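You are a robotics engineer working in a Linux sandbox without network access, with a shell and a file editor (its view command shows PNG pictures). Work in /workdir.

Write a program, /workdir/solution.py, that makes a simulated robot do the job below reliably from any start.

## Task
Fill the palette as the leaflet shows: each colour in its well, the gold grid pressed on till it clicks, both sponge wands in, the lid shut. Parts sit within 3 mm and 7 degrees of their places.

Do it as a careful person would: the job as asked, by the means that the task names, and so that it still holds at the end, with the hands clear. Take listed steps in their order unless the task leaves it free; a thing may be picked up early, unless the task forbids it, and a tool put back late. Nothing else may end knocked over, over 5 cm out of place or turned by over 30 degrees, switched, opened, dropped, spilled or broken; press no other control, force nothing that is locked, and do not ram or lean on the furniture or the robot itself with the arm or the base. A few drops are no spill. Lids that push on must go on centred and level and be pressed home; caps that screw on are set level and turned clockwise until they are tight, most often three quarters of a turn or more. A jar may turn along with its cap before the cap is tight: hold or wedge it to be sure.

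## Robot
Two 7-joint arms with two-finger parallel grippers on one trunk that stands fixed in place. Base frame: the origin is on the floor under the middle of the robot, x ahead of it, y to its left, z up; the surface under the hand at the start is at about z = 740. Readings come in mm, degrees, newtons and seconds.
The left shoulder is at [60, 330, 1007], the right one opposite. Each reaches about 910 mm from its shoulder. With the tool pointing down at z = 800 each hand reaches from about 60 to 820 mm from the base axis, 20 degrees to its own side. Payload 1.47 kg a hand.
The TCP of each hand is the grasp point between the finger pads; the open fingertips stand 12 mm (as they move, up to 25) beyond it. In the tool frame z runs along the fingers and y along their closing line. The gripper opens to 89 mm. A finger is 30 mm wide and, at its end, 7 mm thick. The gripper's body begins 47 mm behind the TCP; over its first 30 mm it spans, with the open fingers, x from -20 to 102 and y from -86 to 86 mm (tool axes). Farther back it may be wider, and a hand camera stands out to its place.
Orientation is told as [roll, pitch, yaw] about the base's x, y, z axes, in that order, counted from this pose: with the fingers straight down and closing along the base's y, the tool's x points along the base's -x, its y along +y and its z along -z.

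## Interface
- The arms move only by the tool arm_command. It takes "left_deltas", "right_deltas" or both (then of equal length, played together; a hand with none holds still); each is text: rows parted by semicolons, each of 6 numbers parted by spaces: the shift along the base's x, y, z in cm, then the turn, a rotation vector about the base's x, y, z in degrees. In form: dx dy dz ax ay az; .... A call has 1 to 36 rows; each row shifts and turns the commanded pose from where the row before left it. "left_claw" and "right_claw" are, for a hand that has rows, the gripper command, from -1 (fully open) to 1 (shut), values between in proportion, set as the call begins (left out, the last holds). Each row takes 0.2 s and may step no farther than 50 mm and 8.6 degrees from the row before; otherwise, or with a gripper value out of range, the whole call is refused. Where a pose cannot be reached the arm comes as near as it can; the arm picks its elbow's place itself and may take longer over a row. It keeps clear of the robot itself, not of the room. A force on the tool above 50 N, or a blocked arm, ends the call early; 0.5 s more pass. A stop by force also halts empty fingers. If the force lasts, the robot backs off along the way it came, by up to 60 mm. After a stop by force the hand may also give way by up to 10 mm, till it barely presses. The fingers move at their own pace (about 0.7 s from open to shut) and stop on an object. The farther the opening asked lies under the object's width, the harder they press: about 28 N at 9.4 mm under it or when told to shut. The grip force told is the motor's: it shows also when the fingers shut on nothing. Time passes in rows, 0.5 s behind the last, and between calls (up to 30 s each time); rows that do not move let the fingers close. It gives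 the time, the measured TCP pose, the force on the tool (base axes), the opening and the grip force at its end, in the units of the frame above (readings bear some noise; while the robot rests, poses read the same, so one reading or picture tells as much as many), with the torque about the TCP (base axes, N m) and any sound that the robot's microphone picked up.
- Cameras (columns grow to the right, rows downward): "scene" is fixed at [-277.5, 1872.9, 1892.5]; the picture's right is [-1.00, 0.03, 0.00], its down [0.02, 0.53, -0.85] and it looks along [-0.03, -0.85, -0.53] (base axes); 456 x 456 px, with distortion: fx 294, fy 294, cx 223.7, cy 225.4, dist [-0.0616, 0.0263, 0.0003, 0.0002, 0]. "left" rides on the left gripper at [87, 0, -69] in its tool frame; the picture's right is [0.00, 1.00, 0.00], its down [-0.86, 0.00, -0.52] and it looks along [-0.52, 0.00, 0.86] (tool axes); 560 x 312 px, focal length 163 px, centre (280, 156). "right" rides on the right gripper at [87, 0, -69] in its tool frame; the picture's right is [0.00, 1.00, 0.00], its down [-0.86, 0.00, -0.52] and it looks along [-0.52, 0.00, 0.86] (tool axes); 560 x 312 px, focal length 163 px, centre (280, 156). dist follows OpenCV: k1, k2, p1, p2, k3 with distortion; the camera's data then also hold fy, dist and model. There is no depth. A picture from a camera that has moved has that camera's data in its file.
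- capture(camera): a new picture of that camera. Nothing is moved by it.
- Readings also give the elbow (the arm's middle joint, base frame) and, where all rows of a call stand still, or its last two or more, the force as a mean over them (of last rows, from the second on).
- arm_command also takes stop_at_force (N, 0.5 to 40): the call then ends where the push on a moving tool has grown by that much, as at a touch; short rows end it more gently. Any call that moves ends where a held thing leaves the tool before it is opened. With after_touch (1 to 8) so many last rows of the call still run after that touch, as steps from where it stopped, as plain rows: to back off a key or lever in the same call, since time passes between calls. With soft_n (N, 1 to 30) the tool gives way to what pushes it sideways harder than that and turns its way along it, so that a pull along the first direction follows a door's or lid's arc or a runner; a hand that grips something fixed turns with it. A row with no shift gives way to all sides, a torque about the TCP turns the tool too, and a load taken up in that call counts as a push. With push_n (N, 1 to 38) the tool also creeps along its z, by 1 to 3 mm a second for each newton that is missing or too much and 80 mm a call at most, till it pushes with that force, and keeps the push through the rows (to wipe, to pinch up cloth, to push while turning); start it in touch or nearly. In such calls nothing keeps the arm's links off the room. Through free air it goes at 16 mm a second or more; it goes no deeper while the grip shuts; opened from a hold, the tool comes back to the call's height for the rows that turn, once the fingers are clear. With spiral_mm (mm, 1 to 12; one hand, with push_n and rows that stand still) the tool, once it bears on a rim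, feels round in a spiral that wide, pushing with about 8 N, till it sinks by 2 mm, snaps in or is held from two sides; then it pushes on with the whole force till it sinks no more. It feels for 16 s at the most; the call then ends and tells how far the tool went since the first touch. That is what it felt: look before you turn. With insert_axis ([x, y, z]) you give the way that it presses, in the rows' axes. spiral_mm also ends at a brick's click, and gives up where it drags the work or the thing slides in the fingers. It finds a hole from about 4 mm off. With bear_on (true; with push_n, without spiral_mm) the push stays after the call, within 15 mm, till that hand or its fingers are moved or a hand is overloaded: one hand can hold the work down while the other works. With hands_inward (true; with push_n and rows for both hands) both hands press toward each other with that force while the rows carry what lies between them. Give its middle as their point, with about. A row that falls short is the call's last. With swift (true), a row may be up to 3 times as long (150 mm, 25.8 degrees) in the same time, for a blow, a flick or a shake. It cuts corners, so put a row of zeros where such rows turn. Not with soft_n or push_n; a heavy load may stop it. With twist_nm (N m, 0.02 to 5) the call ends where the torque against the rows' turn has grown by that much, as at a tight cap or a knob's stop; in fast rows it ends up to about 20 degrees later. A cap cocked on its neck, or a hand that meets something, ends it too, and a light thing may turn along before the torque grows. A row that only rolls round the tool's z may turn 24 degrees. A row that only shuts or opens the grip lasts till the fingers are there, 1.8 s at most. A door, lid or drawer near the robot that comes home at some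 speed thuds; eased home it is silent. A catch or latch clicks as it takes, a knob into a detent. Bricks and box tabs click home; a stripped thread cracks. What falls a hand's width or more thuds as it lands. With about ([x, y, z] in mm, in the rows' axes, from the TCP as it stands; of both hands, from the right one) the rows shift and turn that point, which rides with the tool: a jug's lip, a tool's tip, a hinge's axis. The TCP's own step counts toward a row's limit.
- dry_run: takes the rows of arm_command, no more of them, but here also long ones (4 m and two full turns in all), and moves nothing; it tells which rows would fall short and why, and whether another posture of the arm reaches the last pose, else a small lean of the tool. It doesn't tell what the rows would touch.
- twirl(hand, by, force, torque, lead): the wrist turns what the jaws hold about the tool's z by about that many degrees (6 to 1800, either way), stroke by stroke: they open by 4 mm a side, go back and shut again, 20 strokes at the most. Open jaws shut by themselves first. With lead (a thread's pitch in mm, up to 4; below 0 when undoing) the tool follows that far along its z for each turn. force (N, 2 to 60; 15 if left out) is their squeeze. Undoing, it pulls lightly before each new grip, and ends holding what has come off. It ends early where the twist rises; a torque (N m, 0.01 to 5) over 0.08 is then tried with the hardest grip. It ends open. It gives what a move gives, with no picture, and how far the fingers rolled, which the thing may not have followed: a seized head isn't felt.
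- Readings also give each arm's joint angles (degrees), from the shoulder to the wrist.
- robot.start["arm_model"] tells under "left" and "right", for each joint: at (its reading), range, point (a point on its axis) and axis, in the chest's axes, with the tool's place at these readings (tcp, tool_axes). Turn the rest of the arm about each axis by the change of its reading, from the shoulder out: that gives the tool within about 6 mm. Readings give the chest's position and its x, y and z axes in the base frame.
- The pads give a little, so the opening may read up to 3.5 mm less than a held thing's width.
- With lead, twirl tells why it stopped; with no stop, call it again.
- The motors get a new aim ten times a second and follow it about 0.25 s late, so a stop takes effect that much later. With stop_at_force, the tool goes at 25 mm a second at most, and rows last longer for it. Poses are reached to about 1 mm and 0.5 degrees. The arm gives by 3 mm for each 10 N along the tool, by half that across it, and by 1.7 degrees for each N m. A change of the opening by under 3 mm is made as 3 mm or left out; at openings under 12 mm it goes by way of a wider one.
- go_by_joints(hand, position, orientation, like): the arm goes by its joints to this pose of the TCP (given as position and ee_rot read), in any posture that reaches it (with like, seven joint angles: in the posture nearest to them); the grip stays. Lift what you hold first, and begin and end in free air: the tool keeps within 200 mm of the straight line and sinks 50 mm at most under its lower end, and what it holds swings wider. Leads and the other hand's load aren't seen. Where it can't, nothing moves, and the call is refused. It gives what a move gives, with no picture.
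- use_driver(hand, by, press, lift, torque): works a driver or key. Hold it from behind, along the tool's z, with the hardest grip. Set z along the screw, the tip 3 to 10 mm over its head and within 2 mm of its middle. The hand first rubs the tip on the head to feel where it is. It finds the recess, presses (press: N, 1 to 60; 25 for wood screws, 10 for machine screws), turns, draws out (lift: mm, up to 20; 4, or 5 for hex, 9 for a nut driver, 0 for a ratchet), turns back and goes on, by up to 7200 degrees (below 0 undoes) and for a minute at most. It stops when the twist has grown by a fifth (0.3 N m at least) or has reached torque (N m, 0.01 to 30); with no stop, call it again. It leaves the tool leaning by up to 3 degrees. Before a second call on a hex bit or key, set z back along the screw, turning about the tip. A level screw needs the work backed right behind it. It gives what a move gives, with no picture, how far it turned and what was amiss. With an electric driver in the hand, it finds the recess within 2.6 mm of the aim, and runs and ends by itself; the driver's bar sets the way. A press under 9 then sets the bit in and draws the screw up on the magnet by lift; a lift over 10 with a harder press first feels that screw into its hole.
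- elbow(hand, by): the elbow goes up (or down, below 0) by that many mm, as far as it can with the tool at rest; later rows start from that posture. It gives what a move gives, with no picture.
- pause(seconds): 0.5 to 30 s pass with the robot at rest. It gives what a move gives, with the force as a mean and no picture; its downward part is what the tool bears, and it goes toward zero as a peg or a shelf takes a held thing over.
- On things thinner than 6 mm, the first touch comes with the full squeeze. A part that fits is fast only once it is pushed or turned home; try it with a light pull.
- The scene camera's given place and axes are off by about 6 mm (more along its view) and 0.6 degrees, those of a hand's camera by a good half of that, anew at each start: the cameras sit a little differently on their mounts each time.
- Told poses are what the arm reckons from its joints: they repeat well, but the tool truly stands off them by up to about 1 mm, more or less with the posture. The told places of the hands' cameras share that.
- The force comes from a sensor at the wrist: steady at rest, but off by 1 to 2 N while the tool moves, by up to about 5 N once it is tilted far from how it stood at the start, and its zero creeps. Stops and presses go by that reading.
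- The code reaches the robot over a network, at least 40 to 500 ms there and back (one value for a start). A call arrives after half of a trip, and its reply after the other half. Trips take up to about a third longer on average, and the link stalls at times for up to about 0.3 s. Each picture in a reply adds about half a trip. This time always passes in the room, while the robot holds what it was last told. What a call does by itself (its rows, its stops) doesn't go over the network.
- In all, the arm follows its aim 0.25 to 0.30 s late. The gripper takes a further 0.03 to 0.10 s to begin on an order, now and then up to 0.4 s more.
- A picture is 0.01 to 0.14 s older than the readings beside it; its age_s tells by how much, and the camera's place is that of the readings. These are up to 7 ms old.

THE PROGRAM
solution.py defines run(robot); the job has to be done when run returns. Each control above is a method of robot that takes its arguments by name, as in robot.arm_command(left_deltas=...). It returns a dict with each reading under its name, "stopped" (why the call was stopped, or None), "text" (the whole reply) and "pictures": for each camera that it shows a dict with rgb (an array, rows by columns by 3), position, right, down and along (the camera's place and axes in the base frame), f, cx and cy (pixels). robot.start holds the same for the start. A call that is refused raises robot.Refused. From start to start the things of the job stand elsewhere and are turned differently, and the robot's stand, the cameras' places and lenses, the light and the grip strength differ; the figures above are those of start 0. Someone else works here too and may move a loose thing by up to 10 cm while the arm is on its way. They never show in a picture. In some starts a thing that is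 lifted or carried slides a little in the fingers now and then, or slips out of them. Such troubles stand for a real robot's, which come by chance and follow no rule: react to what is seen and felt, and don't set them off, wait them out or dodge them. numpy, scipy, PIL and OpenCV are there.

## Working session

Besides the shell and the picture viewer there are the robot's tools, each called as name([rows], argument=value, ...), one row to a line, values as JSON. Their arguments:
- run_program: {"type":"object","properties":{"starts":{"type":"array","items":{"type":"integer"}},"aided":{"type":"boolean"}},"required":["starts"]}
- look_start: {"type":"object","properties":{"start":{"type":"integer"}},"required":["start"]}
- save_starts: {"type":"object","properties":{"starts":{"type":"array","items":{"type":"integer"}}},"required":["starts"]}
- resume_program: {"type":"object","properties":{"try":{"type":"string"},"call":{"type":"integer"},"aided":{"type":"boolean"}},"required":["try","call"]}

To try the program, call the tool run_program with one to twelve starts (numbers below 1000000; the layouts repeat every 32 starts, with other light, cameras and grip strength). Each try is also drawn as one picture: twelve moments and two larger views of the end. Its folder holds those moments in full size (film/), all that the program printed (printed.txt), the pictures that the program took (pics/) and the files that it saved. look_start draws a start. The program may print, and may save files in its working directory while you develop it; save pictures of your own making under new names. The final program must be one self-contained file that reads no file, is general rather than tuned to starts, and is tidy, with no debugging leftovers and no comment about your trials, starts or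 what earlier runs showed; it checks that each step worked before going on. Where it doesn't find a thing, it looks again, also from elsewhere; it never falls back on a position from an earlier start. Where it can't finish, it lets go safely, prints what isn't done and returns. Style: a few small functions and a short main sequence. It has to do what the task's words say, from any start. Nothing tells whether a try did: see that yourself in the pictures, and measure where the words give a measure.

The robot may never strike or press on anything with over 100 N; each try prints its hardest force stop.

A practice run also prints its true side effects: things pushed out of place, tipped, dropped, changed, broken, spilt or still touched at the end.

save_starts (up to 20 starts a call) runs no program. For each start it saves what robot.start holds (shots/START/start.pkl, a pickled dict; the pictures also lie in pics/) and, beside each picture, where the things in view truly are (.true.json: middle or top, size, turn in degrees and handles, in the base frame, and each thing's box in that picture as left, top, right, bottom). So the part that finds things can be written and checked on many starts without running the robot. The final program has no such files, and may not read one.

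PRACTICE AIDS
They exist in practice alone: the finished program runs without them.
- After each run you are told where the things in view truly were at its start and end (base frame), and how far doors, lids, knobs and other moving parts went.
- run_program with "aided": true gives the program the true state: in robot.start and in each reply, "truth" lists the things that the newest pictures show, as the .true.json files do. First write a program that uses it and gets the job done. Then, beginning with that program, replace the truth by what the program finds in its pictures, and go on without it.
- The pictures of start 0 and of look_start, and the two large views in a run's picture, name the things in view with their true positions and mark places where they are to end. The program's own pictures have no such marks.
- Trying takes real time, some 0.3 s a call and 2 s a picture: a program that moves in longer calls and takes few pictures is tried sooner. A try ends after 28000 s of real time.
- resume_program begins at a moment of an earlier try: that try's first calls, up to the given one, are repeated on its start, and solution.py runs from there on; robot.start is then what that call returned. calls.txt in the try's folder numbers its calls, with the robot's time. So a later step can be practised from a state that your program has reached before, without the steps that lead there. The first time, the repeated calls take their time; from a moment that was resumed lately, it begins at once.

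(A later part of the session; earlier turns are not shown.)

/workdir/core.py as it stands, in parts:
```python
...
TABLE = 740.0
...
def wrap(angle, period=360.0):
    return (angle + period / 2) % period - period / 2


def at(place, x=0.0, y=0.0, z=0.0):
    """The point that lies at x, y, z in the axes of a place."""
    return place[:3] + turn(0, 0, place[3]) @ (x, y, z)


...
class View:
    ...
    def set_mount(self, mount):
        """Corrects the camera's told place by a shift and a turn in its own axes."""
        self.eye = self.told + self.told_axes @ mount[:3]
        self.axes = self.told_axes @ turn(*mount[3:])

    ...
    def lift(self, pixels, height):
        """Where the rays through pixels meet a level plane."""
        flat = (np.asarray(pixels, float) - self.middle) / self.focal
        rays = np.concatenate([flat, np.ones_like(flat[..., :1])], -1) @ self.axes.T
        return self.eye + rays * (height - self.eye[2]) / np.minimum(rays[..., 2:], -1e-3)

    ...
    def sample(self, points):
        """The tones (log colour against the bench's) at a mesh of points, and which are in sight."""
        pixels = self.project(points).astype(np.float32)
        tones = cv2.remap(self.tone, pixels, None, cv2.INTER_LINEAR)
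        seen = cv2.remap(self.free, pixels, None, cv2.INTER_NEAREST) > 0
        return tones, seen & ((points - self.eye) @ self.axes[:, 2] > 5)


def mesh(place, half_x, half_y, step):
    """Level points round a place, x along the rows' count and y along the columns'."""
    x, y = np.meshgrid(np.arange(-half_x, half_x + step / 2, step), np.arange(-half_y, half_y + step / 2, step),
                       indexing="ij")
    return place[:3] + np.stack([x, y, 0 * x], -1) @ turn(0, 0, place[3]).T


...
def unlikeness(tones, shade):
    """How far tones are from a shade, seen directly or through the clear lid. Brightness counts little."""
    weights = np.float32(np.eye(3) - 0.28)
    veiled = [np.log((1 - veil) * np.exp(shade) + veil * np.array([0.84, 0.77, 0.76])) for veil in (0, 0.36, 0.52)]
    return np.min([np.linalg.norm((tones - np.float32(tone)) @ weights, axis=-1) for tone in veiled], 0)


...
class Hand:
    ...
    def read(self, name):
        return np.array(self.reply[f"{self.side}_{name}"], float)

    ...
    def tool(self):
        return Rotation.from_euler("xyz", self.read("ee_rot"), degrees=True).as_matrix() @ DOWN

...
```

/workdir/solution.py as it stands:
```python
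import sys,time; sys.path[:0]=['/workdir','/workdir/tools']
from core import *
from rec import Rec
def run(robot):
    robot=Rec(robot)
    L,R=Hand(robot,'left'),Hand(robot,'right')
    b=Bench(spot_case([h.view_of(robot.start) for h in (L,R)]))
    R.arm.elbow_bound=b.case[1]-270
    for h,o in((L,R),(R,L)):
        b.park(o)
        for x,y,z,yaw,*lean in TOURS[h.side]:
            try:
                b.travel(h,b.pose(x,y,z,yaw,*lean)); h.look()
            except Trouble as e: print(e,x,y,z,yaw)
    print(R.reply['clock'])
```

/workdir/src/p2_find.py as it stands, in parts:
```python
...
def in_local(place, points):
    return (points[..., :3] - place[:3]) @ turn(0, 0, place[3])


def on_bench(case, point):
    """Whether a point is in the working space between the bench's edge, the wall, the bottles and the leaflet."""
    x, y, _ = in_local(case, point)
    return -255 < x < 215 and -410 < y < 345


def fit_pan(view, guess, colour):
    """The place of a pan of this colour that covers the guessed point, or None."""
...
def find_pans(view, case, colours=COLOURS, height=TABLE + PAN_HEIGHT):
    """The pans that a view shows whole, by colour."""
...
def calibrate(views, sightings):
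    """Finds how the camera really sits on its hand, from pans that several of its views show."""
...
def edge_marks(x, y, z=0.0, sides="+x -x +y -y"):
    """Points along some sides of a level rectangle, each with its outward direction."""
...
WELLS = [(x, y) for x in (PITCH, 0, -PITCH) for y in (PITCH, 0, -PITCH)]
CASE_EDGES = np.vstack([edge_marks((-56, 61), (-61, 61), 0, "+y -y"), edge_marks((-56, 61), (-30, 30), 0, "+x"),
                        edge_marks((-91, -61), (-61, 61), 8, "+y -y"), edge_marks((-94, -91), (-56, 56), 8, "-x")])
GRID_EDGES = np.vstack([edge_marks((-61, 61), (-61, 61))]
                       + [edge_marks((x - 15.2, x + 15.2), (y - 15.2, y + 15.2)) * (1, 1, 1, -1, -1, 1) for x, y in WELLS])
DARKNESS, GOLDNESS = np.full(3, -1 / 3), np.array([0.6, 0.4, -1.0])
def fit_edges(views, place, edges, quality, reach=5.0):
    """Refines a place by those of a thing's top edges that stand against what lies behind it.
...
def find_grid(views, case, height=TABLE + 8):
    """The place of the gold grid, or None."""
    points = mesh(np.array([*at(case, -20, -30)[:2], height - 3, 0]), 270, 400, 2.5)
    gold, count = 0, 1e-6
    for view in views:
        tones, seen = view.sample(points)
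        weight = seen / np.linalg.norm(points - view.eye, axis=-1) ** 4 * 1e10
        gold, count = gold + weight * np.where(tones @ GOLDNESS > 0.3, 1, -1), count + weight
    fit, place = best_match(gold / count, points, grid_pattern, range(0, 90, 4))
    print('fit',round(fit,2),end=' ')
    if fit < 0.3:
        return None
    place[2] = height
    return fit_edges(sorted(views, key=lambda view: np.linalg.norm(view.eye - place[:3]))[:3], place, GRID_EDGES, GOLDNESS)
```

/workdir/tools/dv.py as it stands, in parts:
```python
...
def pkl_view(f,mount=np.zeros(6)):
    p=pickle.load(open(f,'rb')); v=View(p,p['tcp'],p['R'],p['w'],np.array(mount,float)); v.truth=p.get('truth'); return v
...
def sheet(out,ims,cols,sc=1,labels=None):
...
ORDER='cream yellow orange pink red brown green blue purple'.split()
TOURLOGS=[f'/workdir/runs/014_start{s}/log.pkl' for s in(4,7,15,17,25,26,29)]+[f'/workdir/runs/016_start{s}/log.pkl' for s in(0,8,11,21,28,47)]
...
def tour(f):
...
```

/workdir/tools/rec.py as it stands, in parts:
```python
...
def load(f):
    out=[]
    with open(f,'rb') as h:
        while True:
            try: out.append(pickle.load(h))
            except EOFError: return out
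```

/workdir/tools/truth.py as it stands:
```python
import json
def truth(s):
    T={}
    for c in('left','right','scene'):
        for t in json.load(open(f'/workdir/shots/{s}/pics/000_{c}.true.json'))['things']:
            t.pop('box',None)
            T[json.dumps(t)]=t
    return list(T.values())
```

```bash
cd /workdir && python - <<'E'
s=open('src/p2_find.py').read()
a=s.index('CASE_EDGES'); b=s.index('GRID_EDGES =')
s=s[:a]+'''CASE_EDGES = np.vstack([edge_marks((-56, 61), (-61.1, 61.1), 0, "+y -y"), edge_marks((-91, -61), (-61, 61), 8, "+y -y")]
                       + [edge_marks((-56, 60.9), span, 0, "+x") for span in ((-62, -44), (-33, 33), (44, 62))])
'''+s[b:]
s=s.replace("    print('fit',round(fit,2),end=' ')\n","").replace("if fit < 0.3:","if fit < 0.5:")
open('src/p2_find.py','w').write(s)
E
cd tools && cat > t9.py <<'E'
from dv import *
np.set_printoptions(suppress=True,linewidth=160)
O=np.array([585.5,-120,752,0])
G=[pkl_view(f'../runs/009_start1/g{i}.pkl') for i in range(9)]
S=[find_pans(v,O) for v in G]; print([len(s) for s in S]); m=calibrate(G,S); print(m.round(2))
ims=[]
for i in range(9):
    h,v=[pkl_view(f'../runs/009_start1/{k}{i}.pkl',m) for k in 'hi']
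    out=[]
    for w in (h,v):
        p=fit_edges([w],O,CASE_EDGES,DARKNESS,3); out.append(None if p is None else (p-O)[[0,1,3]].round(2).tolist())
    tc=[t['centre'] for t in h.truth if t['name']=='palette case']; tp=[t['centre'] for t in h.truth if t['name'].startswith(ORDER[i]+' col')]
    g=G[i]; pg=fit_pan(g,np.array([*g.tcp[:2],748]),ORDER[i]); dz=g.tcp[2]-748
    ph=fit_pan(h,h.tcp-[0,0,dz],ORDER[i])
    pi=fit_pan(v,at(O,*WELLS[i],4),ORDER[i])
    print(i,h.tcp,out,tc,'grasp',None if pg is None else ((pg[:3]-g.tcp)@g.tool).round(1),'held',None if ph is None else [((ph[:3]-h.tcp)@h.tool).round(1),ph[3].round(1)],'well',None if pi is None else (pi-[*at(O,*WELLS[i],4),0]).round(1))
    if i in(0,4,8): ims+=[g.rgb,h.rgb,v.rgb]
sheet('../view/t.png',ims,3)
E
python t9.py
```

```text
[4, 1, 1, 2, 1, 1, 1, 1, 1]
[2.39 0.09 5.1  0.21 0.17 0.13]
0 [623.  -82.4 788.4] [[1.7, 0.86, 0.15], [1.6, 0.18, 0.24]] [[572.0, -120.0, 754.0]] grasp [ 0.2  0.4 22.3] held None well [ 1.3 -0.   0.   0.5]
1 [ 624.1 -119.3  788.6] [[1.3, -0.08, 0.16], [1.35, 0.54, 0.5]] [[572.0, -120.0, 754.0]] grasp [-0.5  0.3 20.4] held None well [1.3 1.8 0.  0.6]
2 [ 623.7 -157.8  787.9] [[0.82, -0.03, 0.48], [1.09, -0.2, 0.38]] [[572.0, -120.0, 754.0]] grasp [-0.4  1.6 20.6] held None well [1.2 0.4 0.  0.4]
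3 [586.4 -82.1 788.2] [[0.88, 0.88, 0.73], [0.79, 0.98, 0.49]] [[572.0, -120.0, 754.0]] grasp None held None well [1.9 0.3 0.  0.6]
4 [ 585.9 -119.6  787.6] [[0.57, 0.39, 0.28], [0.25, 0.4, 0.11]] [[572.0, -120.0, 754.0]] grasp [-0.3  1.9 20.4] held None well [ 1.5  1.   0.  -0.1]
5 [ 585.2 -157.1  787.6] [[0.87, -0.15, 0.1], [0.81, 0.0, 0.02]] [[572.0, -119.0, 754.0]] grasp [-0.9  0.6 20.5] held None well [1.9 1.3 0.  0.8]
6 [547.3 -82.1 788.3] [[0.95, 1.57, 0.52], [0.29, 1.34, 0.51]] [[572.0, -119.0, 754.0]] grasp [ 0.9  2.1 22.5] held None well [0.6 0.2 0.  0.7]
7 [ 547.6 -120.1  787.9] [[1.37, 0.24, -0.05], [0.88, 0.38, -0.08]] [[572.0, -119.0, 754.0]] grasp [-0.6  0.5 21.6] held None well [0.9 0.5 0.  0.9]
8 [ 548.1 -158.2  788.4] [[0.05, 0.25, -0.07], [0.17, 0.29, 0.07]] [[572.0, -119.0, 754.0]] grasp [-1.3  0.  21.6] held None well [ 1.   0.4  0.  -0.4]
```

View /workdir/view/t.png

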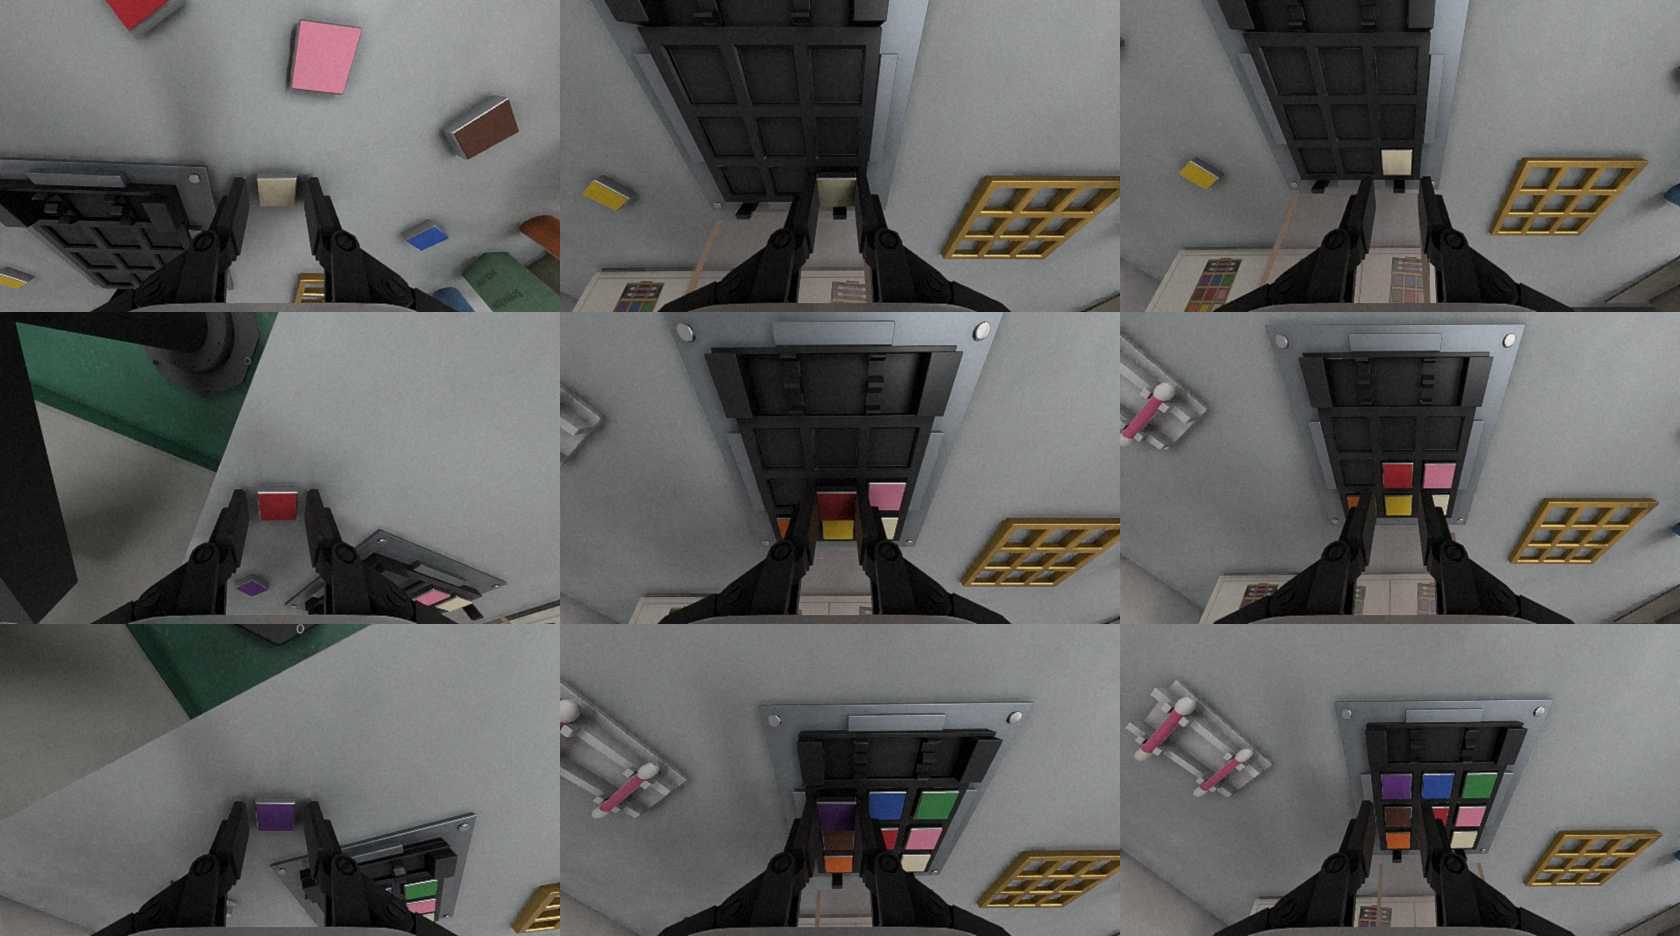

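```bash
cd /workdir/tools && ls ../runs/013_start1/*.pkl | xargs -n1 basename | tr '\n' ' '; cat > t10.py <<'E'
from dv import *
np.set_printoptions(suppress=True,linewidth=160)
M=pickle.load(open('mounts.pkl','rb')); ims=[]; S=[]
for f in TOURLOGS:
    V,T,st=tour(f)
    for v in V: v.set_mount(M[f,v.side])
    t=T['wand0']; p=np.array([*t['centre'],t['yaw']],float)
    W=sorted(V,key=lambda v:np.linalg.norm(v.eye-p[:3])+1000*(1-v.sample(mesh(p,40,40,4))[1].mean()))
    for v in W[:3]: S.append(np.median(v.sample(mesh(p,1,15,1))[0],(0,1)))
    ims.append(np.exp(W[0].sample(mesh(p,60,60,.5))[0])*150)
S=np.array(S); print(np.median(S,0).round(2),np.sort(unlikeness(S,np.median(S,0))).round(2))
for f in sorted(glob.glob('../runs/013_start1/*.pkl'))[:8]: ims.append(pkl_view(f).rgb[50:291,160:401])
sheet('../view/t.png',ims,7)
E
python t10.py
```

```text
c0.pkl c1.pkl d0.pkl d1.pkl e0.pkl e1.pkl l0.pkl l1.pkl m0.pkl m10.pkl m100.pkl m15.pkl m2.pkl m25.pkl m35.pkl m45.pkl m5.pkl m55.pkl m65.pkl m75.pkl m80.pkl m90.pkl n.pkl z.pkl [ 0.06 -0.56 -0.3 ] [0.02 0.02 0.02 0.02 0.03 0.03 0.03 0.03 0.03 0.03 0.03 0.03 0.03 0.04 0.04 0.04 0.05 0.05 0.05 0.05 0.05 0.05 0.05 0.06 0.06 0.06 0.06 0.06 0.06 0.06 0.06
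 0.07 0.07 0.07 0.07 0.07 0.07 0.07 0.08]
```

View /workdir/view/t.png

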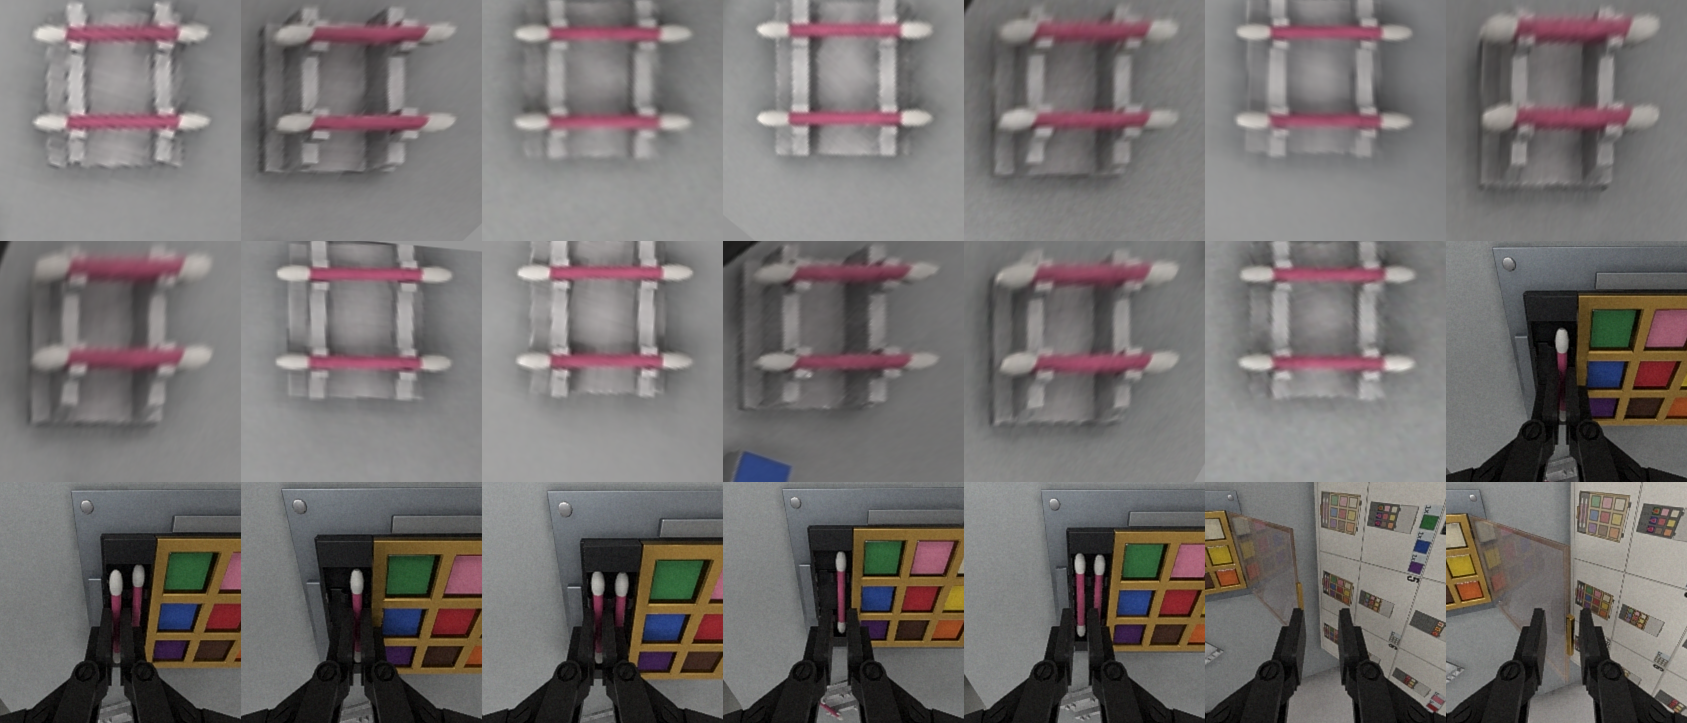

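```bash
cd /workdir && cat >> src/p2_find.py <<'E'


WAND_PINK = (0.06, -0.56, -0.30)


def pinkness(tones):
    """About 1 on a wand's handle and 0 on grey, white and gold things."""
    return np.clip(np.exp(tones) @ (1.0, -1.9, 0.9) / 0.65, 0, 1)


def fit_wand(view, guess):
    """The place of the wand whose handle passes the guessed point, with its axis as the place's z, or None."""
    points = mesh(np.array([*guess[:3], 0]), 46, 46, 0.5)
    tones, seen = view.sample(points)
    offsets, pink = (points - guess[:3]) @ (1, 1j, 0), cv2.GaussianBlur(np.float32(pinkness(tones)), (0, 0), 1)
    best = np.where(np.abs(offsets) < 5, pink, 0)
    patches = cv2.connectedComponents(np.uint8(pink > 0.5 * best.max()))[1]
    patch = patches == patches.flat[best.argmax()]
    middle = offsets[patch].mean()
    heading = np.exp(0.5j * np.angle(np.sum((offsets[patch] - middle) ** 2)))
    spokes = (offsets[patch] - middle) / heading
    length, width = 12 ** 0.5 * spokes.real.std(), 12 ** 0.5 * spokes.imag.std()
    if best.max() < 0.3 or not (47 < length < 62 and width < 12) or seen[patch].mean() < 0.97:
        return None
    slant = ((guess[:3] - view.eye) @ (1, 1j, 0) / heading).real / (view.eye[2] - guess[2])
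    middle -= 2.5 * slant * heading
    return np.array([guess[0] + middle.real, guess[1] + middle.imag, guess[2], np.angle(heading, deg=True)])


def find_wands(view, case, height=TABLE + 15):
    alike = view.free & (unlikeness(cv2.GaussianBlur(view.tone, (0, 0), 0.6), WAND_PINK) < 0.16)
    _, _, sizes, middles = cv2.connectedComponentsWithStats(alike)
    found = []
    for guess in view.lift(middles[1:][sizes[1:, cv2.CC_STAT_AREA] > 12], height):
        place = fit_wand(view, guess) if on_bench(case, guess) and np.linalg.norm(guess - view.eye) < 420 else None
        if place is not None and all(np.linalg.norm(place[:2] - other[:2]) > 4 for other in found):
            found.append(place)
    return found
E
cd tools && cat > t11.py <<'E'
from dv import *
np.set_printoptions(suppress=True,linewidth=160)
M=pickle.load(open('mounts.pkl','rb')); ims=[]; S=[]
for f in TOURLOGS:
    V,T,st=tour(f); O=np.array([*(np.array(T['palette case']['centre'])+[13.5,0,0])[:2],752,0])
    for v in V: v.set_mount(M[f,v.side])
    off={h:np.mean([p[:2]-T[c]['centre'][:2] for v in V if v.side==h for c,p in find_pans(v,O).items()],0) for h in('left','right')}
    n=[0,0,0]
    for v in V:
        for p in find_wands(v,O):
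            d=[in_local(np.array([*T[k]['centre'],T[k]['yaw']],float),p[:3]-[*off[v.side],0]) for k in('wand0','wand1')]
            k=int(np.linalg.norm(d[1])<np.linalg.norm(d[0])); 
            if np.linalg.norm(d[k])>6: n[2]+=1; print('false',p.round()); continue
            n[k]+=1; e=in_local(np.array([*T[f'wand{k}']['centre'],T[f'wand{k}']['yaw']],float),v.eye)
            S.append([d[k][0],d[k][1],wrap(p[3]-T[f'wand{k}']['yaw'],180),-e[0]/e[2],-e[1]/e[2],np.linalg.norm(e)])
    print(f[14:-8],n,T['leaflet']['centre']-O[:3],T['leaflet']['yaw'],T['leaflet']['size'])
    pts=mesh(O+[210,-30,-12,0],90,380,1.5); A=[]
    for v in V:
        t,s=v.sample(pts); A.append(np.where((s&(np.linalg.norm(pts-v.eye,axis=-1)<520))[...,None],t,np.nan))
    im=np.nan_to_num(np.exp(np.nanmedian(A,0))*150); im[56,::4]=(255,0,0); ims.append(im)
S=np.array(S); print(S[:,:3].mean(0),S[:,:3].std(0),np.polyfit(S[:,3],S[:,0],1),np.polyfit(S[:,4],S[:,1],1),S[S[:,5]<260,:3].std(0))
sheet('../view/t.png',ims,3)
E
python t11.py 2>&1 | grep -v -i "warn\|nanmed"
```

```text
014_start4 [3, 3, 0] [331.5   7.  121. ] -91.0 [420.0, 193.0, 265.0]
014_start7 [3, 4, 0] [303.5 -64.  121. ] -90.0 [420.0, 193.0, 265.0]
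014_start15 [4, 4, 0] [328.5   5.  121. ] -90.0 [420.0, 193.0, 265.0]
014_start17 [4, 4, 0] [310.5 -28.  121. ] -92.0 [420.0, 193.0, 265.0]
014_start25 [4, 4, 0] [325.5 -11.  121. ] -93.0 [420.0, 193.0, 265.0]
014_start26 [4, 4, 0] [319.5  47.  121. ] -86.0 [420.0, 193.0, 265.0]
014_start29 [3, 4, 0] [331.5  36.  121. ] -89.0 [420.0, 193.0, 265.0]
016_start0 [4, 4, 0] [303.5 -39.  121. ] -90.0 [420.0, 193.0, 265.0]
Traceback (most recent call last):
  File "/workdir/tools/t11.py", line 16, in <module>
    print(f[14:-8],n,T['leaflet']['centre']-O[:3],T['leaflet']['yaw'],T['leaflet']['size'])
                     ~^^^^^^^^^^^
KeyError: 'leaflet'
```

```bash
cd /workdir/tools && sed -i "s/    print(f\[14:-8\],n,T.*/    print(n,end='')/" t11.py && python t11.py 2>&1 | grep -v -i "warn\|nanmed"
```

```text
[3, 3, 0][3, 4, 0][4, 4, 0][4, 4, 0][4, 4, 0][4, 4, 0][3, 4, 0][4, 4, 0][4, 3, 0][4, 3, 0][4, 4, 0][3, 4, 0][4, 4, 0][ -0.27169337  -0.03320895 -39.67690315] [ 0.77574564  0.51787114 80.34470064] [1.11218603 0.35495668] [ 0.03481306 -0.05675619] [ 0.3615895   0.31121555 84.74032448]
```

View /workdir/view/t.png

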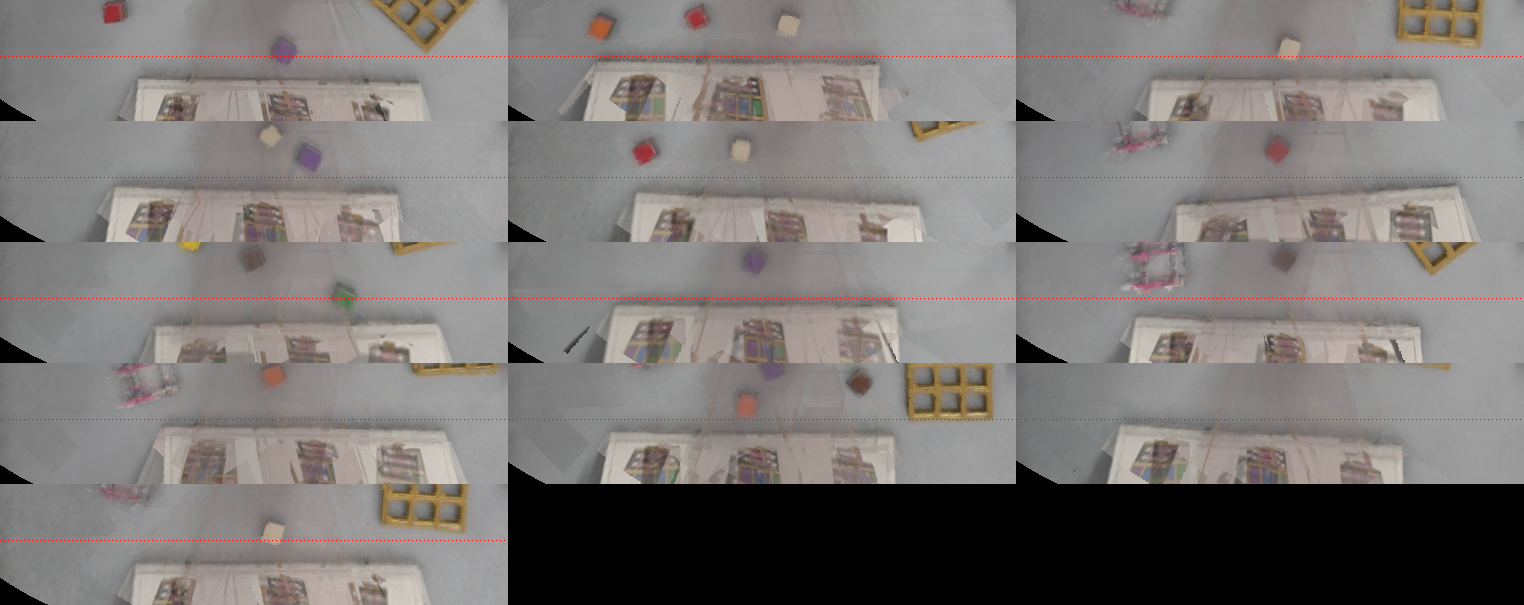

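```bash
cd /workdir && python - <<'E'
s=open('src/p2_find.py').read()
s=s.replace('''    slant = ((guess[:3] - view.eye) @ (1, 1j, 0) / heading).real / (view.eye[2] - guess[2])
    middle -= 2.5 * slant * heading
''','''    slant = (guess[:3] - view.eye) @ (1, 1j, 0) / heading / (view.eye[2] - guess[2])
    middle -= (2.5 * slant.real + 1j * slant.imag) * heading
''')
s+='''

def find_leaflet(views, case):
    """The middle of the leaflet's foot, where the bench meets its white paper."""
    best = (0, None)
    for yaw in case[3] + np.arange(-8, 9, 2):
        points = mesh(np.array([*at(case, 230, 0, -12), yaw]), 50, 140, 2)
        rise = 0
        for view in views:
            tones, seen = view.sample(points)
            rise += np.clip(gaussian_filter1d(tones[..., 0], 1.5, axis=0, order=1), -0.05, 0.05) * (seen & seen[::-1])
        rise = rise.mean(1)
        if rise.max() > best[0]:
            best = (rise.max(), np.array([*points[rise.argmax(), 70], yaw]))
    return best[1]


def colour_ends(view, point, direction, half_width):
    """How far from a point, in a direction, the coloured face under it ends. None if it is not coloured."""
    runs, across = np.arange(-9, 9.1, 0.25), np.linspace(-half_width, half_width, 9)
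    tones, _ = view.sample(point + runs[:, None, None] * direction + across[:, None] * view.tool[:, 1])
    tints = (np.exp(tones) - np.exp(tones).mean(-1, keepdims=True)).mean(1)
    inside = tints[:12].mean(0)
    if np.linalg.norm(inside) < 0.03:
        return None
    fall = -gaussian_filter1d(tints @ inside, 2, order=1, mode="nearest")
    peak = np.maximum(fall - 0.6 * fall.max(), 1e-12)
    return peak @ runs / peak.sum()
'''
open('src/p2_find.py','w').write(s)
E
cd tools && cat > t12.py <<'E'
from dv import *
np.set_printoptions(suppress=True,linewidth=160)
M=pickle.load(open('mounts.pkl','rb'))
for f in TOURLOGS:
    V,T,st=tour(f); O=np.array([*(np.array(T['palette case']['centre'])+[13.5,0,0])[:2],752,0])
    for v in V: v.set_mount(M[f,v.side])
    p=find_leaflet(V,O)
    if 'leaflet' in T: t=T['leaflet']; print((p-O)[[0,3]].round(),round(t['centre'][0]-O[0]-93+np.radians(t['yaw']+90)*(t['centre'][1]-O[1])),t['yaw']+90,end=' | ')
print()
m=[2.39,0.09,5.1,0.21,0.17,0.13]
for i in range(9):
    g,h=[pkl_view(f'../runs/009_start1/{k}{i}.pkl',m) for k in 'gh']
    pg=fit_pan(g,np.array([*g.tcp[:2],748]),ORDER[i]); dz=g.tcp[2]-748
    print(i,None if pg is None else ((pg[:3]-g.tcp)@g.tool)[0].round(2),[round(colour_ends(v,v.tcp+v.tool@(13,0,dz),v.tool[:,0],8),2) for v in(g,h)])
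O=np.array([586.5,-119.5,752,0])
for k in('c0','c1','d0','d1','e0','e1'):
    v=pkl_view(f'../runs/013_start1/{k}.pkl',m)
    print(k,v.tcp,colour_ends(v,v.tcp+v.tool@(28,0,20.5),v.tool[:,0],1.5),[None if p is None else (p-O).round(1) for p in [fit_edges([v],O+(0,0,8,0),e,GOLDNESS,3) for e in(GRID_EDGES,edge_marks((-61,61),(-61,61)))]],[(w-O).round(1) for w in find_wands(v,O,754.5)])
ims=[]
for f in sorted(glob.glob('../runs/01[01]_start1/*.pkl')):
    v=pkl_view(f); ims.append(v.rgb); t=[t for t in v.truth if t['name']=='gold grid']
    if t:
        t=t[0]; P=np.array([*t['centre'][:2],t['centre'][2]+4,t['yaw']],float)
        print(f[8:],v.tcp,P,[None if p is None else (p-P).round(1) for p in [fit_edges([v],P,e,GOLDNESS,5) for e in(GRID_EDGES,edge_marks((-61,61),(-61,61)))]],fit_edges([v],O,CASE_EDGES,DARKNESS,5))
sheet('../view/t.png',ims,3)
E
python t12.py
```

```text
[242.   0.] 238 -1.0 | [216.   0.] 210 0.0 | [242.   0.] 236 0.0 | [226.  -2.] 218 -2.0 | [238.  -2.] 233 -3.0 | [236.   4.] 230 4.0 | [244.   2.] 239 1.0 | [218.   0.] 210 0.0 | [218.   0.] 213 -1.0 | [228.   0.] 223 -1.0 | [230.  -4.] 228 -4.0 | [240.   0.] 236 0.0 | 
0 0.18 [np.float64(0.32), np.float64(-0.82)]
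1 -0.52 [np.float64(-0.35), np.float64(-0.62)]
2 -0.41 [np.float64(-0.35), np.float64(-0.57)]
3 None [np.float64(-0.69), np.float64(-0.64)]
4 -0.27 [np.float64(-0.33), np.float64(-0.56)]
5 -0.92 [np.float64(-0.47), np.float64(-1.01)]
6 0.93 [np.float64(0.62), np.float64(-0.39)]
7 -0.58 [np.float64(-0.67), np.float64(-0.79)]
8 -1.26 [np.float64(-1.42), np.float64(-0.67)]
c0 [ 516.  -120.4  789.5] 0.10382120296108505 [array([ 1.8, -0.6,  8. ,  0.1]), array([ 2. , -0.5,  8. , -0.1])] []
c1 [ 502.2 -119.3  789.4] -0.799550236991428 [array([ 2. , -0.7,  8. ,  0. ]), array([ 2.5, -0.9,  8. , -0.1])] []
d0 [ 516.5 -120.2  782. ] -0.15806210415265542 [array([ 1.8, -0.8,  8. , -0. ]), array([ 2.2, -1. ,  8. , -0. ])] []
d1 [ 502.1 -119.3  778. ] -0.7000957828675866 [array([ 1.5, -0.8,  8. ,  0. ]), array([ 2.1, -0.7,  8. , -0.2])] []
e0 [ 515.8 -120.6  811.5] 6.374990109585402 [array([ 1.9, -0.8,  8. ,  0.1]), array([ 2.1, -0.7,  8. , -0.1])] [array([-68.9,  -0.6,   2.5, -89.7])]
e1 [ 502.2 -120.1  807.3] -3.4860958441506265 [array([ 1.9, -0.7,  8. ,  0.2]), array([ 2.3, -0.6,  8. , -0.1])] [array([-83.6,   0.9,   2.5,  89.9])]
010_start1/a.pkl [667.9 126.2 780.5] [687. 107. 748.  90.] [array([ 1.3, -0.7,  0. , -0. ]), array([ 1.6, -0.6,  0. , -0.1])] None
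010_start1/b.pkl [667.5 125.9 767.2] [687. 107. 748.  90.] [array([ 1.3, -0.5,  0. , -0.1]), array([ 1.9, -0.5,  0. , -0.1])] None
010_start1/c.pkl [668.  126.1 807.6] [686. 107. 788.  90.] [array([ 1.3, -1. ,  0. ,  0.3]), array([ 1.7, -0.8,  0. ,  0.2])] None
010_start1/d.pkl [569.1 -96.2 790.7] [618.  -5. 757. 104.] [None, None] [ 587.03531146 -121.45171512  752.           -0.2015503 ]
010_start1/e.pkl [568.9 -96.9 781.1] [618.  -5. 757. 104.] [array([ 2.1,  2.1,  0. , -3.2]), None] [ 587.33395366 -121.64746207  752.           -0.26060418]
010_start1/f.pkl [568.5 -96.8 820. ] [618.  -5. 757. 104.] [None, None] [ 587.43084024 -121.44579173  752.           -0.34913632]
010_start1/g.pkl [ 604.7 -138.9  793.5] [617.  -5. 757. 104.] [None, None] [ 586.66412775 -122.51459217  752.            0.09261815]
011_start1/d.pkl [ 566.  -100.3  790.2] [ 584. -119.  770.   90.] [array([ 2.1, -1.6,  0. ,  0.2]), array([ 2.3, -1.6,  0. ,  0.1])] None
011_start1/e.pkl [ 566.3 -100.6  787.8] [ 585. -120.  767.   90.] [array([ 0.5, -1.2,  0. ,  0.1]), array([ 0.6, -1.2,  0. ,  0.1])] None
011_start1/f.pkl [ 566.3 -101.1  828.1] [ 585. -119.  761.   90.] [array([ 1.5, -1.7,  0. ,  0.3]), array([ 1.7, -1.7,  0. ,  0.2])] [ 587.36306615 -123.49465323  752.           -1.00588058]
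011_start1/g.pkl [ 604.8 -139.6  796.6] [ 587. -120.  760.   90.] [array([ 0.6, -2.7,  0. ,  0.3]), array([ 0.9, -3. ,  0. ,  0.2])] [ 585.71465037 -120.36873469  752.            2.17149035]
```

View /workdir/view/t.png

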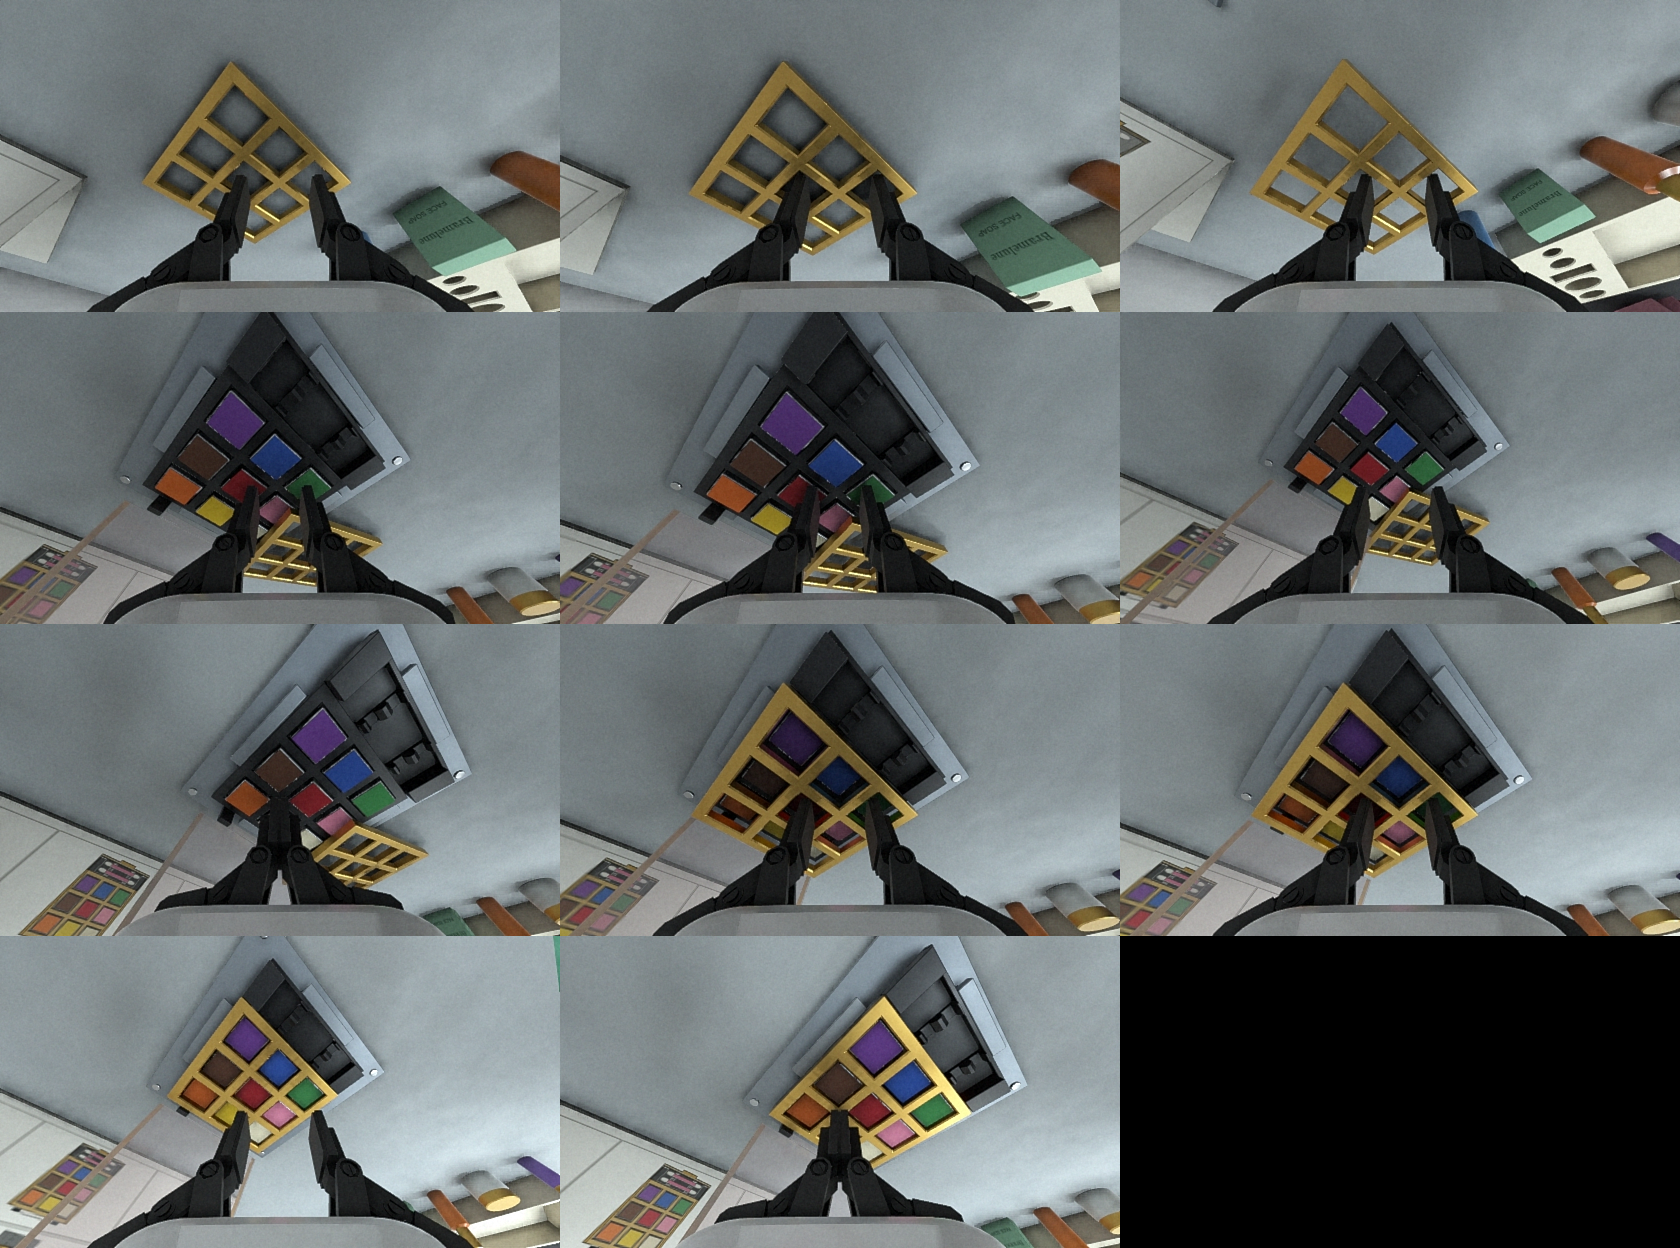

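```bash
cd /workdir && ls runs/013_start1 | grep -v pkl; cat runs/013_start1/solution.py 2>/dev/null; cat runs/013_start1/printed.txt | cut -c1-210 | tail -24; echo; cat runs/011_start1/solution.py 2>/dev/null | tail -32; cut -c1-260 runs/011_start1/printed.txt | tail -14
```

```text
calls.txt
film
film.png
pics
printed.txt
solution.py
import sys,time,os; sys.path.insert(0,'/workdir')
from dev import *
def run(robot):
    L,R=arms(robot)
    L.sh['r']=robot.pause(seconds=0.5)
    L.go(L.p+[-60,0,60]); travel(L,[400,250,950],20)
    O=np.array([586.5,-120.2,0])
    lean=Rot.from_euler('y',-20,degrees=True).as_matrix()@ori(0,0,-90)
    u=-lean[:,2]; n=np.array([u[2],0,-u[0]])
    for k,(c,sx) in enumerate((([531,-314,755],-70),([494,-336,755],-84.3))):
        c=np.array(c,float)
        travel(R,[*R.p[:2],850],yaw_now(R))
        travel(R,c+[0,0,70],-59,claw=cl(24))
        R.go(c+[0,0,25.3-2],ori(0,0,-59),step=20)
        R.grip(0)
        R.go(R.p+[0,0,50],ori(0,0,-59))
        t=O+[sx,0,754.5+23.3]
        R.go(t+[0,0,40],ori(0,0,-90))
        R.go(t+[0,0,12],ori(0,0,-90)); R.info(); R.snap(f'c{k}')
        R.rows([[0,0,-.15,0,0,0]]*8,stop_at_force=2.5); R.info('down'); print(t,tr(R.snap(f'd{k}'),'sponge'))
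        R.grip(10); R.info('open')
        R.go(R.p+[0,0,30]); print(tr(R.snap(f'e{k}'),'sponge'))
    piv=O+[65.5,0,762]
    def edge(a): a=np.radians(a); return piv+165*np.array([-np.cos(a),0,np.sin(a)])
    def lid(nm):
        p=R.snap(nm); print(nm,[t['now'] for t in p['truth'] if 'lid' in t['name']],R.F,extra(R.r))
    R.go([O[0]-70,O[1],980],lean,claw=cl(24)); R.go(edge(112)+[0,0,60],lean); R.info(); lid('l0')
    R.go(edge(112)-n*5+u*(25.4-12),lean,step=10); R.info(); lid('l1')
    for a in (100,90,80,75): R.go(edge(a)-n*10+u*(25.4-12),lean,step=8); lid(f'm{a}')
    for a in (65,55): R.go(edge(a)+n*10+u*(25.4-12),lean,step=8); lid(f'm{a}')
    R.go(edge(55)+n*20+u*(24-12),lean,step=4,claw=cl(45))
    for a,d in ((45,12),(35,12),(25,11),(15,9),(10,7),(5,5),(2,3),(0,0)): R.go(edge(a)+n*21+u*(24-d),lean,step=5); lid(f'm{a}')
    R.go(R.p+[-8,0,0],lean,step=2); lid('n')
    R.go(R.p+[0,0,40],lean); R.go(O+[-80,0,810],ori(),claw=1);R.go(O+[-80,0,797],ori())
    R.rows([[0,0,-.15,0,0,0]]*10,stop_at_force=3); R.info('touch')
    for i in range(6):
        R.rows([[0,0,-.2,0,0,0]]); print(R.p,R.F,extra(R.r))
    R.go(R.p+[0,0,50]); lid('z')
l1 [112.0] [0.6 0.5 0.7] {'stopped': None}
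m100 [99.3] [0.5 0.4 0.4] {'stopped': None}
m90 [89.4] [0.6 0.6 0.7] {'stopped': None}
m80 [79.8] [0.4 0.3 0.5] {'stopped': None}
m75 [75.1] [0.6 0.3 0.3] {'stopped': None}
m65 [71.8] [0.6 0.7 0.6] {'stopped': None}
m55 [55.0] [0.5 0.6 0.6] {'stopped': None}
m45 [45.7] [0.2 0.3 1. ] {'stopped': None}
m35 [35.7] [0.4 0.1 0.4] {'stopped': None}
m25 [26.1] [-0.2  0.3  0.7] {'stopped': None}
m15 [17.0] [0.2 0.5 0.6] {'stopped': None}
m10 [11.8] [-0.2  0.5  0.4] {'stopped': None}
m5 [7.0] [0.2 0.2 0.2] {'stopped': None}
m2 [4.6] [-0.7  0.6  0.4] {'stopped': None}
m0 [2.6] [-0.1 -0.1  0.5] {'stopped': None}
n [-0.0] [0.7 0.3 0.9] {'stopped': None, 'heard': 'click'}
touch right t 436.6 [506.4, -120.0, 788.0] [-0.4, 0.1, -0.2] F [0.2, 0.0, 0.9] T [-0.02, 0.06, 0.01] w 0.0 22.2 J [-4.4, 23.7, 30.2, 122.2, -19.3, 38.9, -140.8] stop stopped in row 9 (right hand): the force on 
[ 506.5 -119.9  787.9] [-1.3 -0.8  4.6] {'stopped': None}
[ 506.5 -119.9  787.8] [-3.5 -1.8  9.1] {'stopped': None}
[ 506.5 -119.8  787.8] [-5.4 -2.9 13.7] {'stopped': None}
[ 506.5 -119.8  787.7] [-7.3 -3.9 17.7] {'stopped': None}
[ 506.5 -119.7  787.6] [-9.4 -4.7 22.1] {'stopped': None}
[ 506.5 -119.6  787.6] [-11.2  -6.   26.6] {'stopped': None}
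z [-0.0] [ 0.1  0.4 -0.2] {'stopped': None}

import sys,time,os; sys.path.insert(0,'/workdir')
from dev import *
def run(robot):
    L,R=arms(robot)
    L.sh['r']=robot.pause(seconds=0.5)
    travel(R,[430,-300,950],-20)
    O=np.array([585.5,-119.5,0])
    g=np.array([687,107,0])+[-19,19,0]
    travel(L,g+[0,0,850],45,claw=cl(46.7))
    L.go(g+[0,0,780],ori(0,0,45))
    d=g+[0,0,767.8]-L.p
    L.rows([[*(d/80),0,0,0]]*8,stop_at_force=4)
    L.grip(32); L.info('grip')
    L.go(L.p+[0,0,40])
    t=O+[-19,19,0]
    travel(L,[t[0]-20,80,810],45)
    travel(L,t+[-10,0,810],45); L.info()
    L.go(t+[0,0,790],ori(0,0,45)); L.info(); print(tr(L.snap('d'),'gold'))
    L.rows([[0,0,-.15,0,0,0]]*10,stop_at_force=4); L.info('down'); print(tr(L.snap('e'),'gold'))
    L.grip(46.7); L.info()
    L.go(L.p+[0,0,40]); print(tr(L.snap('f'),'gold'))
    L.grip(0)
    for o in ([-19,19,0],[19,-19,0]):
        L.go(O+o+[0,0,795],ori(0,0,45)); 
        L.rows([[0,0,-.15,0,0,0]]*10,stop_at_force=3); L.info('touch')
        for i in range(9):
            L.rows([[0,0,-.2,0,0,0]]); print(L.p,L.F,extra(L.r),tr(L.r,'gold')[0]['centre'] if tr(L.r,'gold') else '')
        L.go(L.p+[0,0,30]);  print(tr(L.snap('g'),'gold'))
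[ 568.8 -102.7  784.3] [-7.3  5.4 20.1] {'stopped': None} [587.0, -121.0, 756.0]
[ 568.8 -102.1  783.9] [-8.8  6.9 22.7] {'stopped': None, 'heard': 'snap'} [587.0, -120.0, 756.0]
[{'name': 'gold grid', 'centre': [586.0, -120.0, 756.0], 'size': [122.0, 122.0, 8.0], 'yaw': 90.0, 'tilt': 0, 'foot_top_z': [752.0, 760.0]}]
touch left t 323.6 [604.1, -139.3, 784.1] [-0.1, -0.3, 44.8] F [0.0, -0.3, -0.1] T [0.04, -0.01, 0.01] w 0.0 22.1 J [40.5, 69.1, 1.1, 38.9, -1.4, 71.9, -93.9] stop stopped in row 10 (left hand): the force on the tool changed by as much as was asked; the comman
[ 604.2 -139.4  784. ] [-1.2  0.5  2.2] {'stopped': None} [586.0, -120.0, 756.0]
[ 604.3 -139.5  784. ] [-2.4  1.6  4.7] {'stopped': None} [587.0, -121.0, 756.0]
[ 604.3 -139.5  784. ] [-4.   3.1  7.4] {'stopped': None} [587.0, -121.0, 756.0]
[ 604.4 -139.6  784. ] [-5.3  4.2  9.9] {'stopped': None} [587.0, -121.0, 756.0]
[ 604.6 -139.8  784. ] [-6.5  5.3 12.3] {'stopped': None} [587.0, -121.0, 756.0]
[ 604.6 -139.8  783.9] [-7.   4.9 14.8] {'stopped': None} [587.0, -121.0, 756.0]
[ 604.6 -139.8  783.9] [-8.4  6.1 17.4] {'stopped': None} [587.0, -121.0, 756.0]
[ 604.6 -139.8  783.9] [-10.    7.5  20.1] {'stopped': None} [587.0, -121.0, 756.0]
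[ 604.6 -139.8  783.9] [-11.2   8.7  22.5] {'stopped': None} [587.0, -121.0, 756.0]
[{'name': 'gold grid', 'centre': [587.0, -120.0, 756.0], 'size': [122.0, 122.0, 8.0], 'yaw': 90.0, 'tilt': 0, 'foot_top_z': [752.0, 760.0]}]
```

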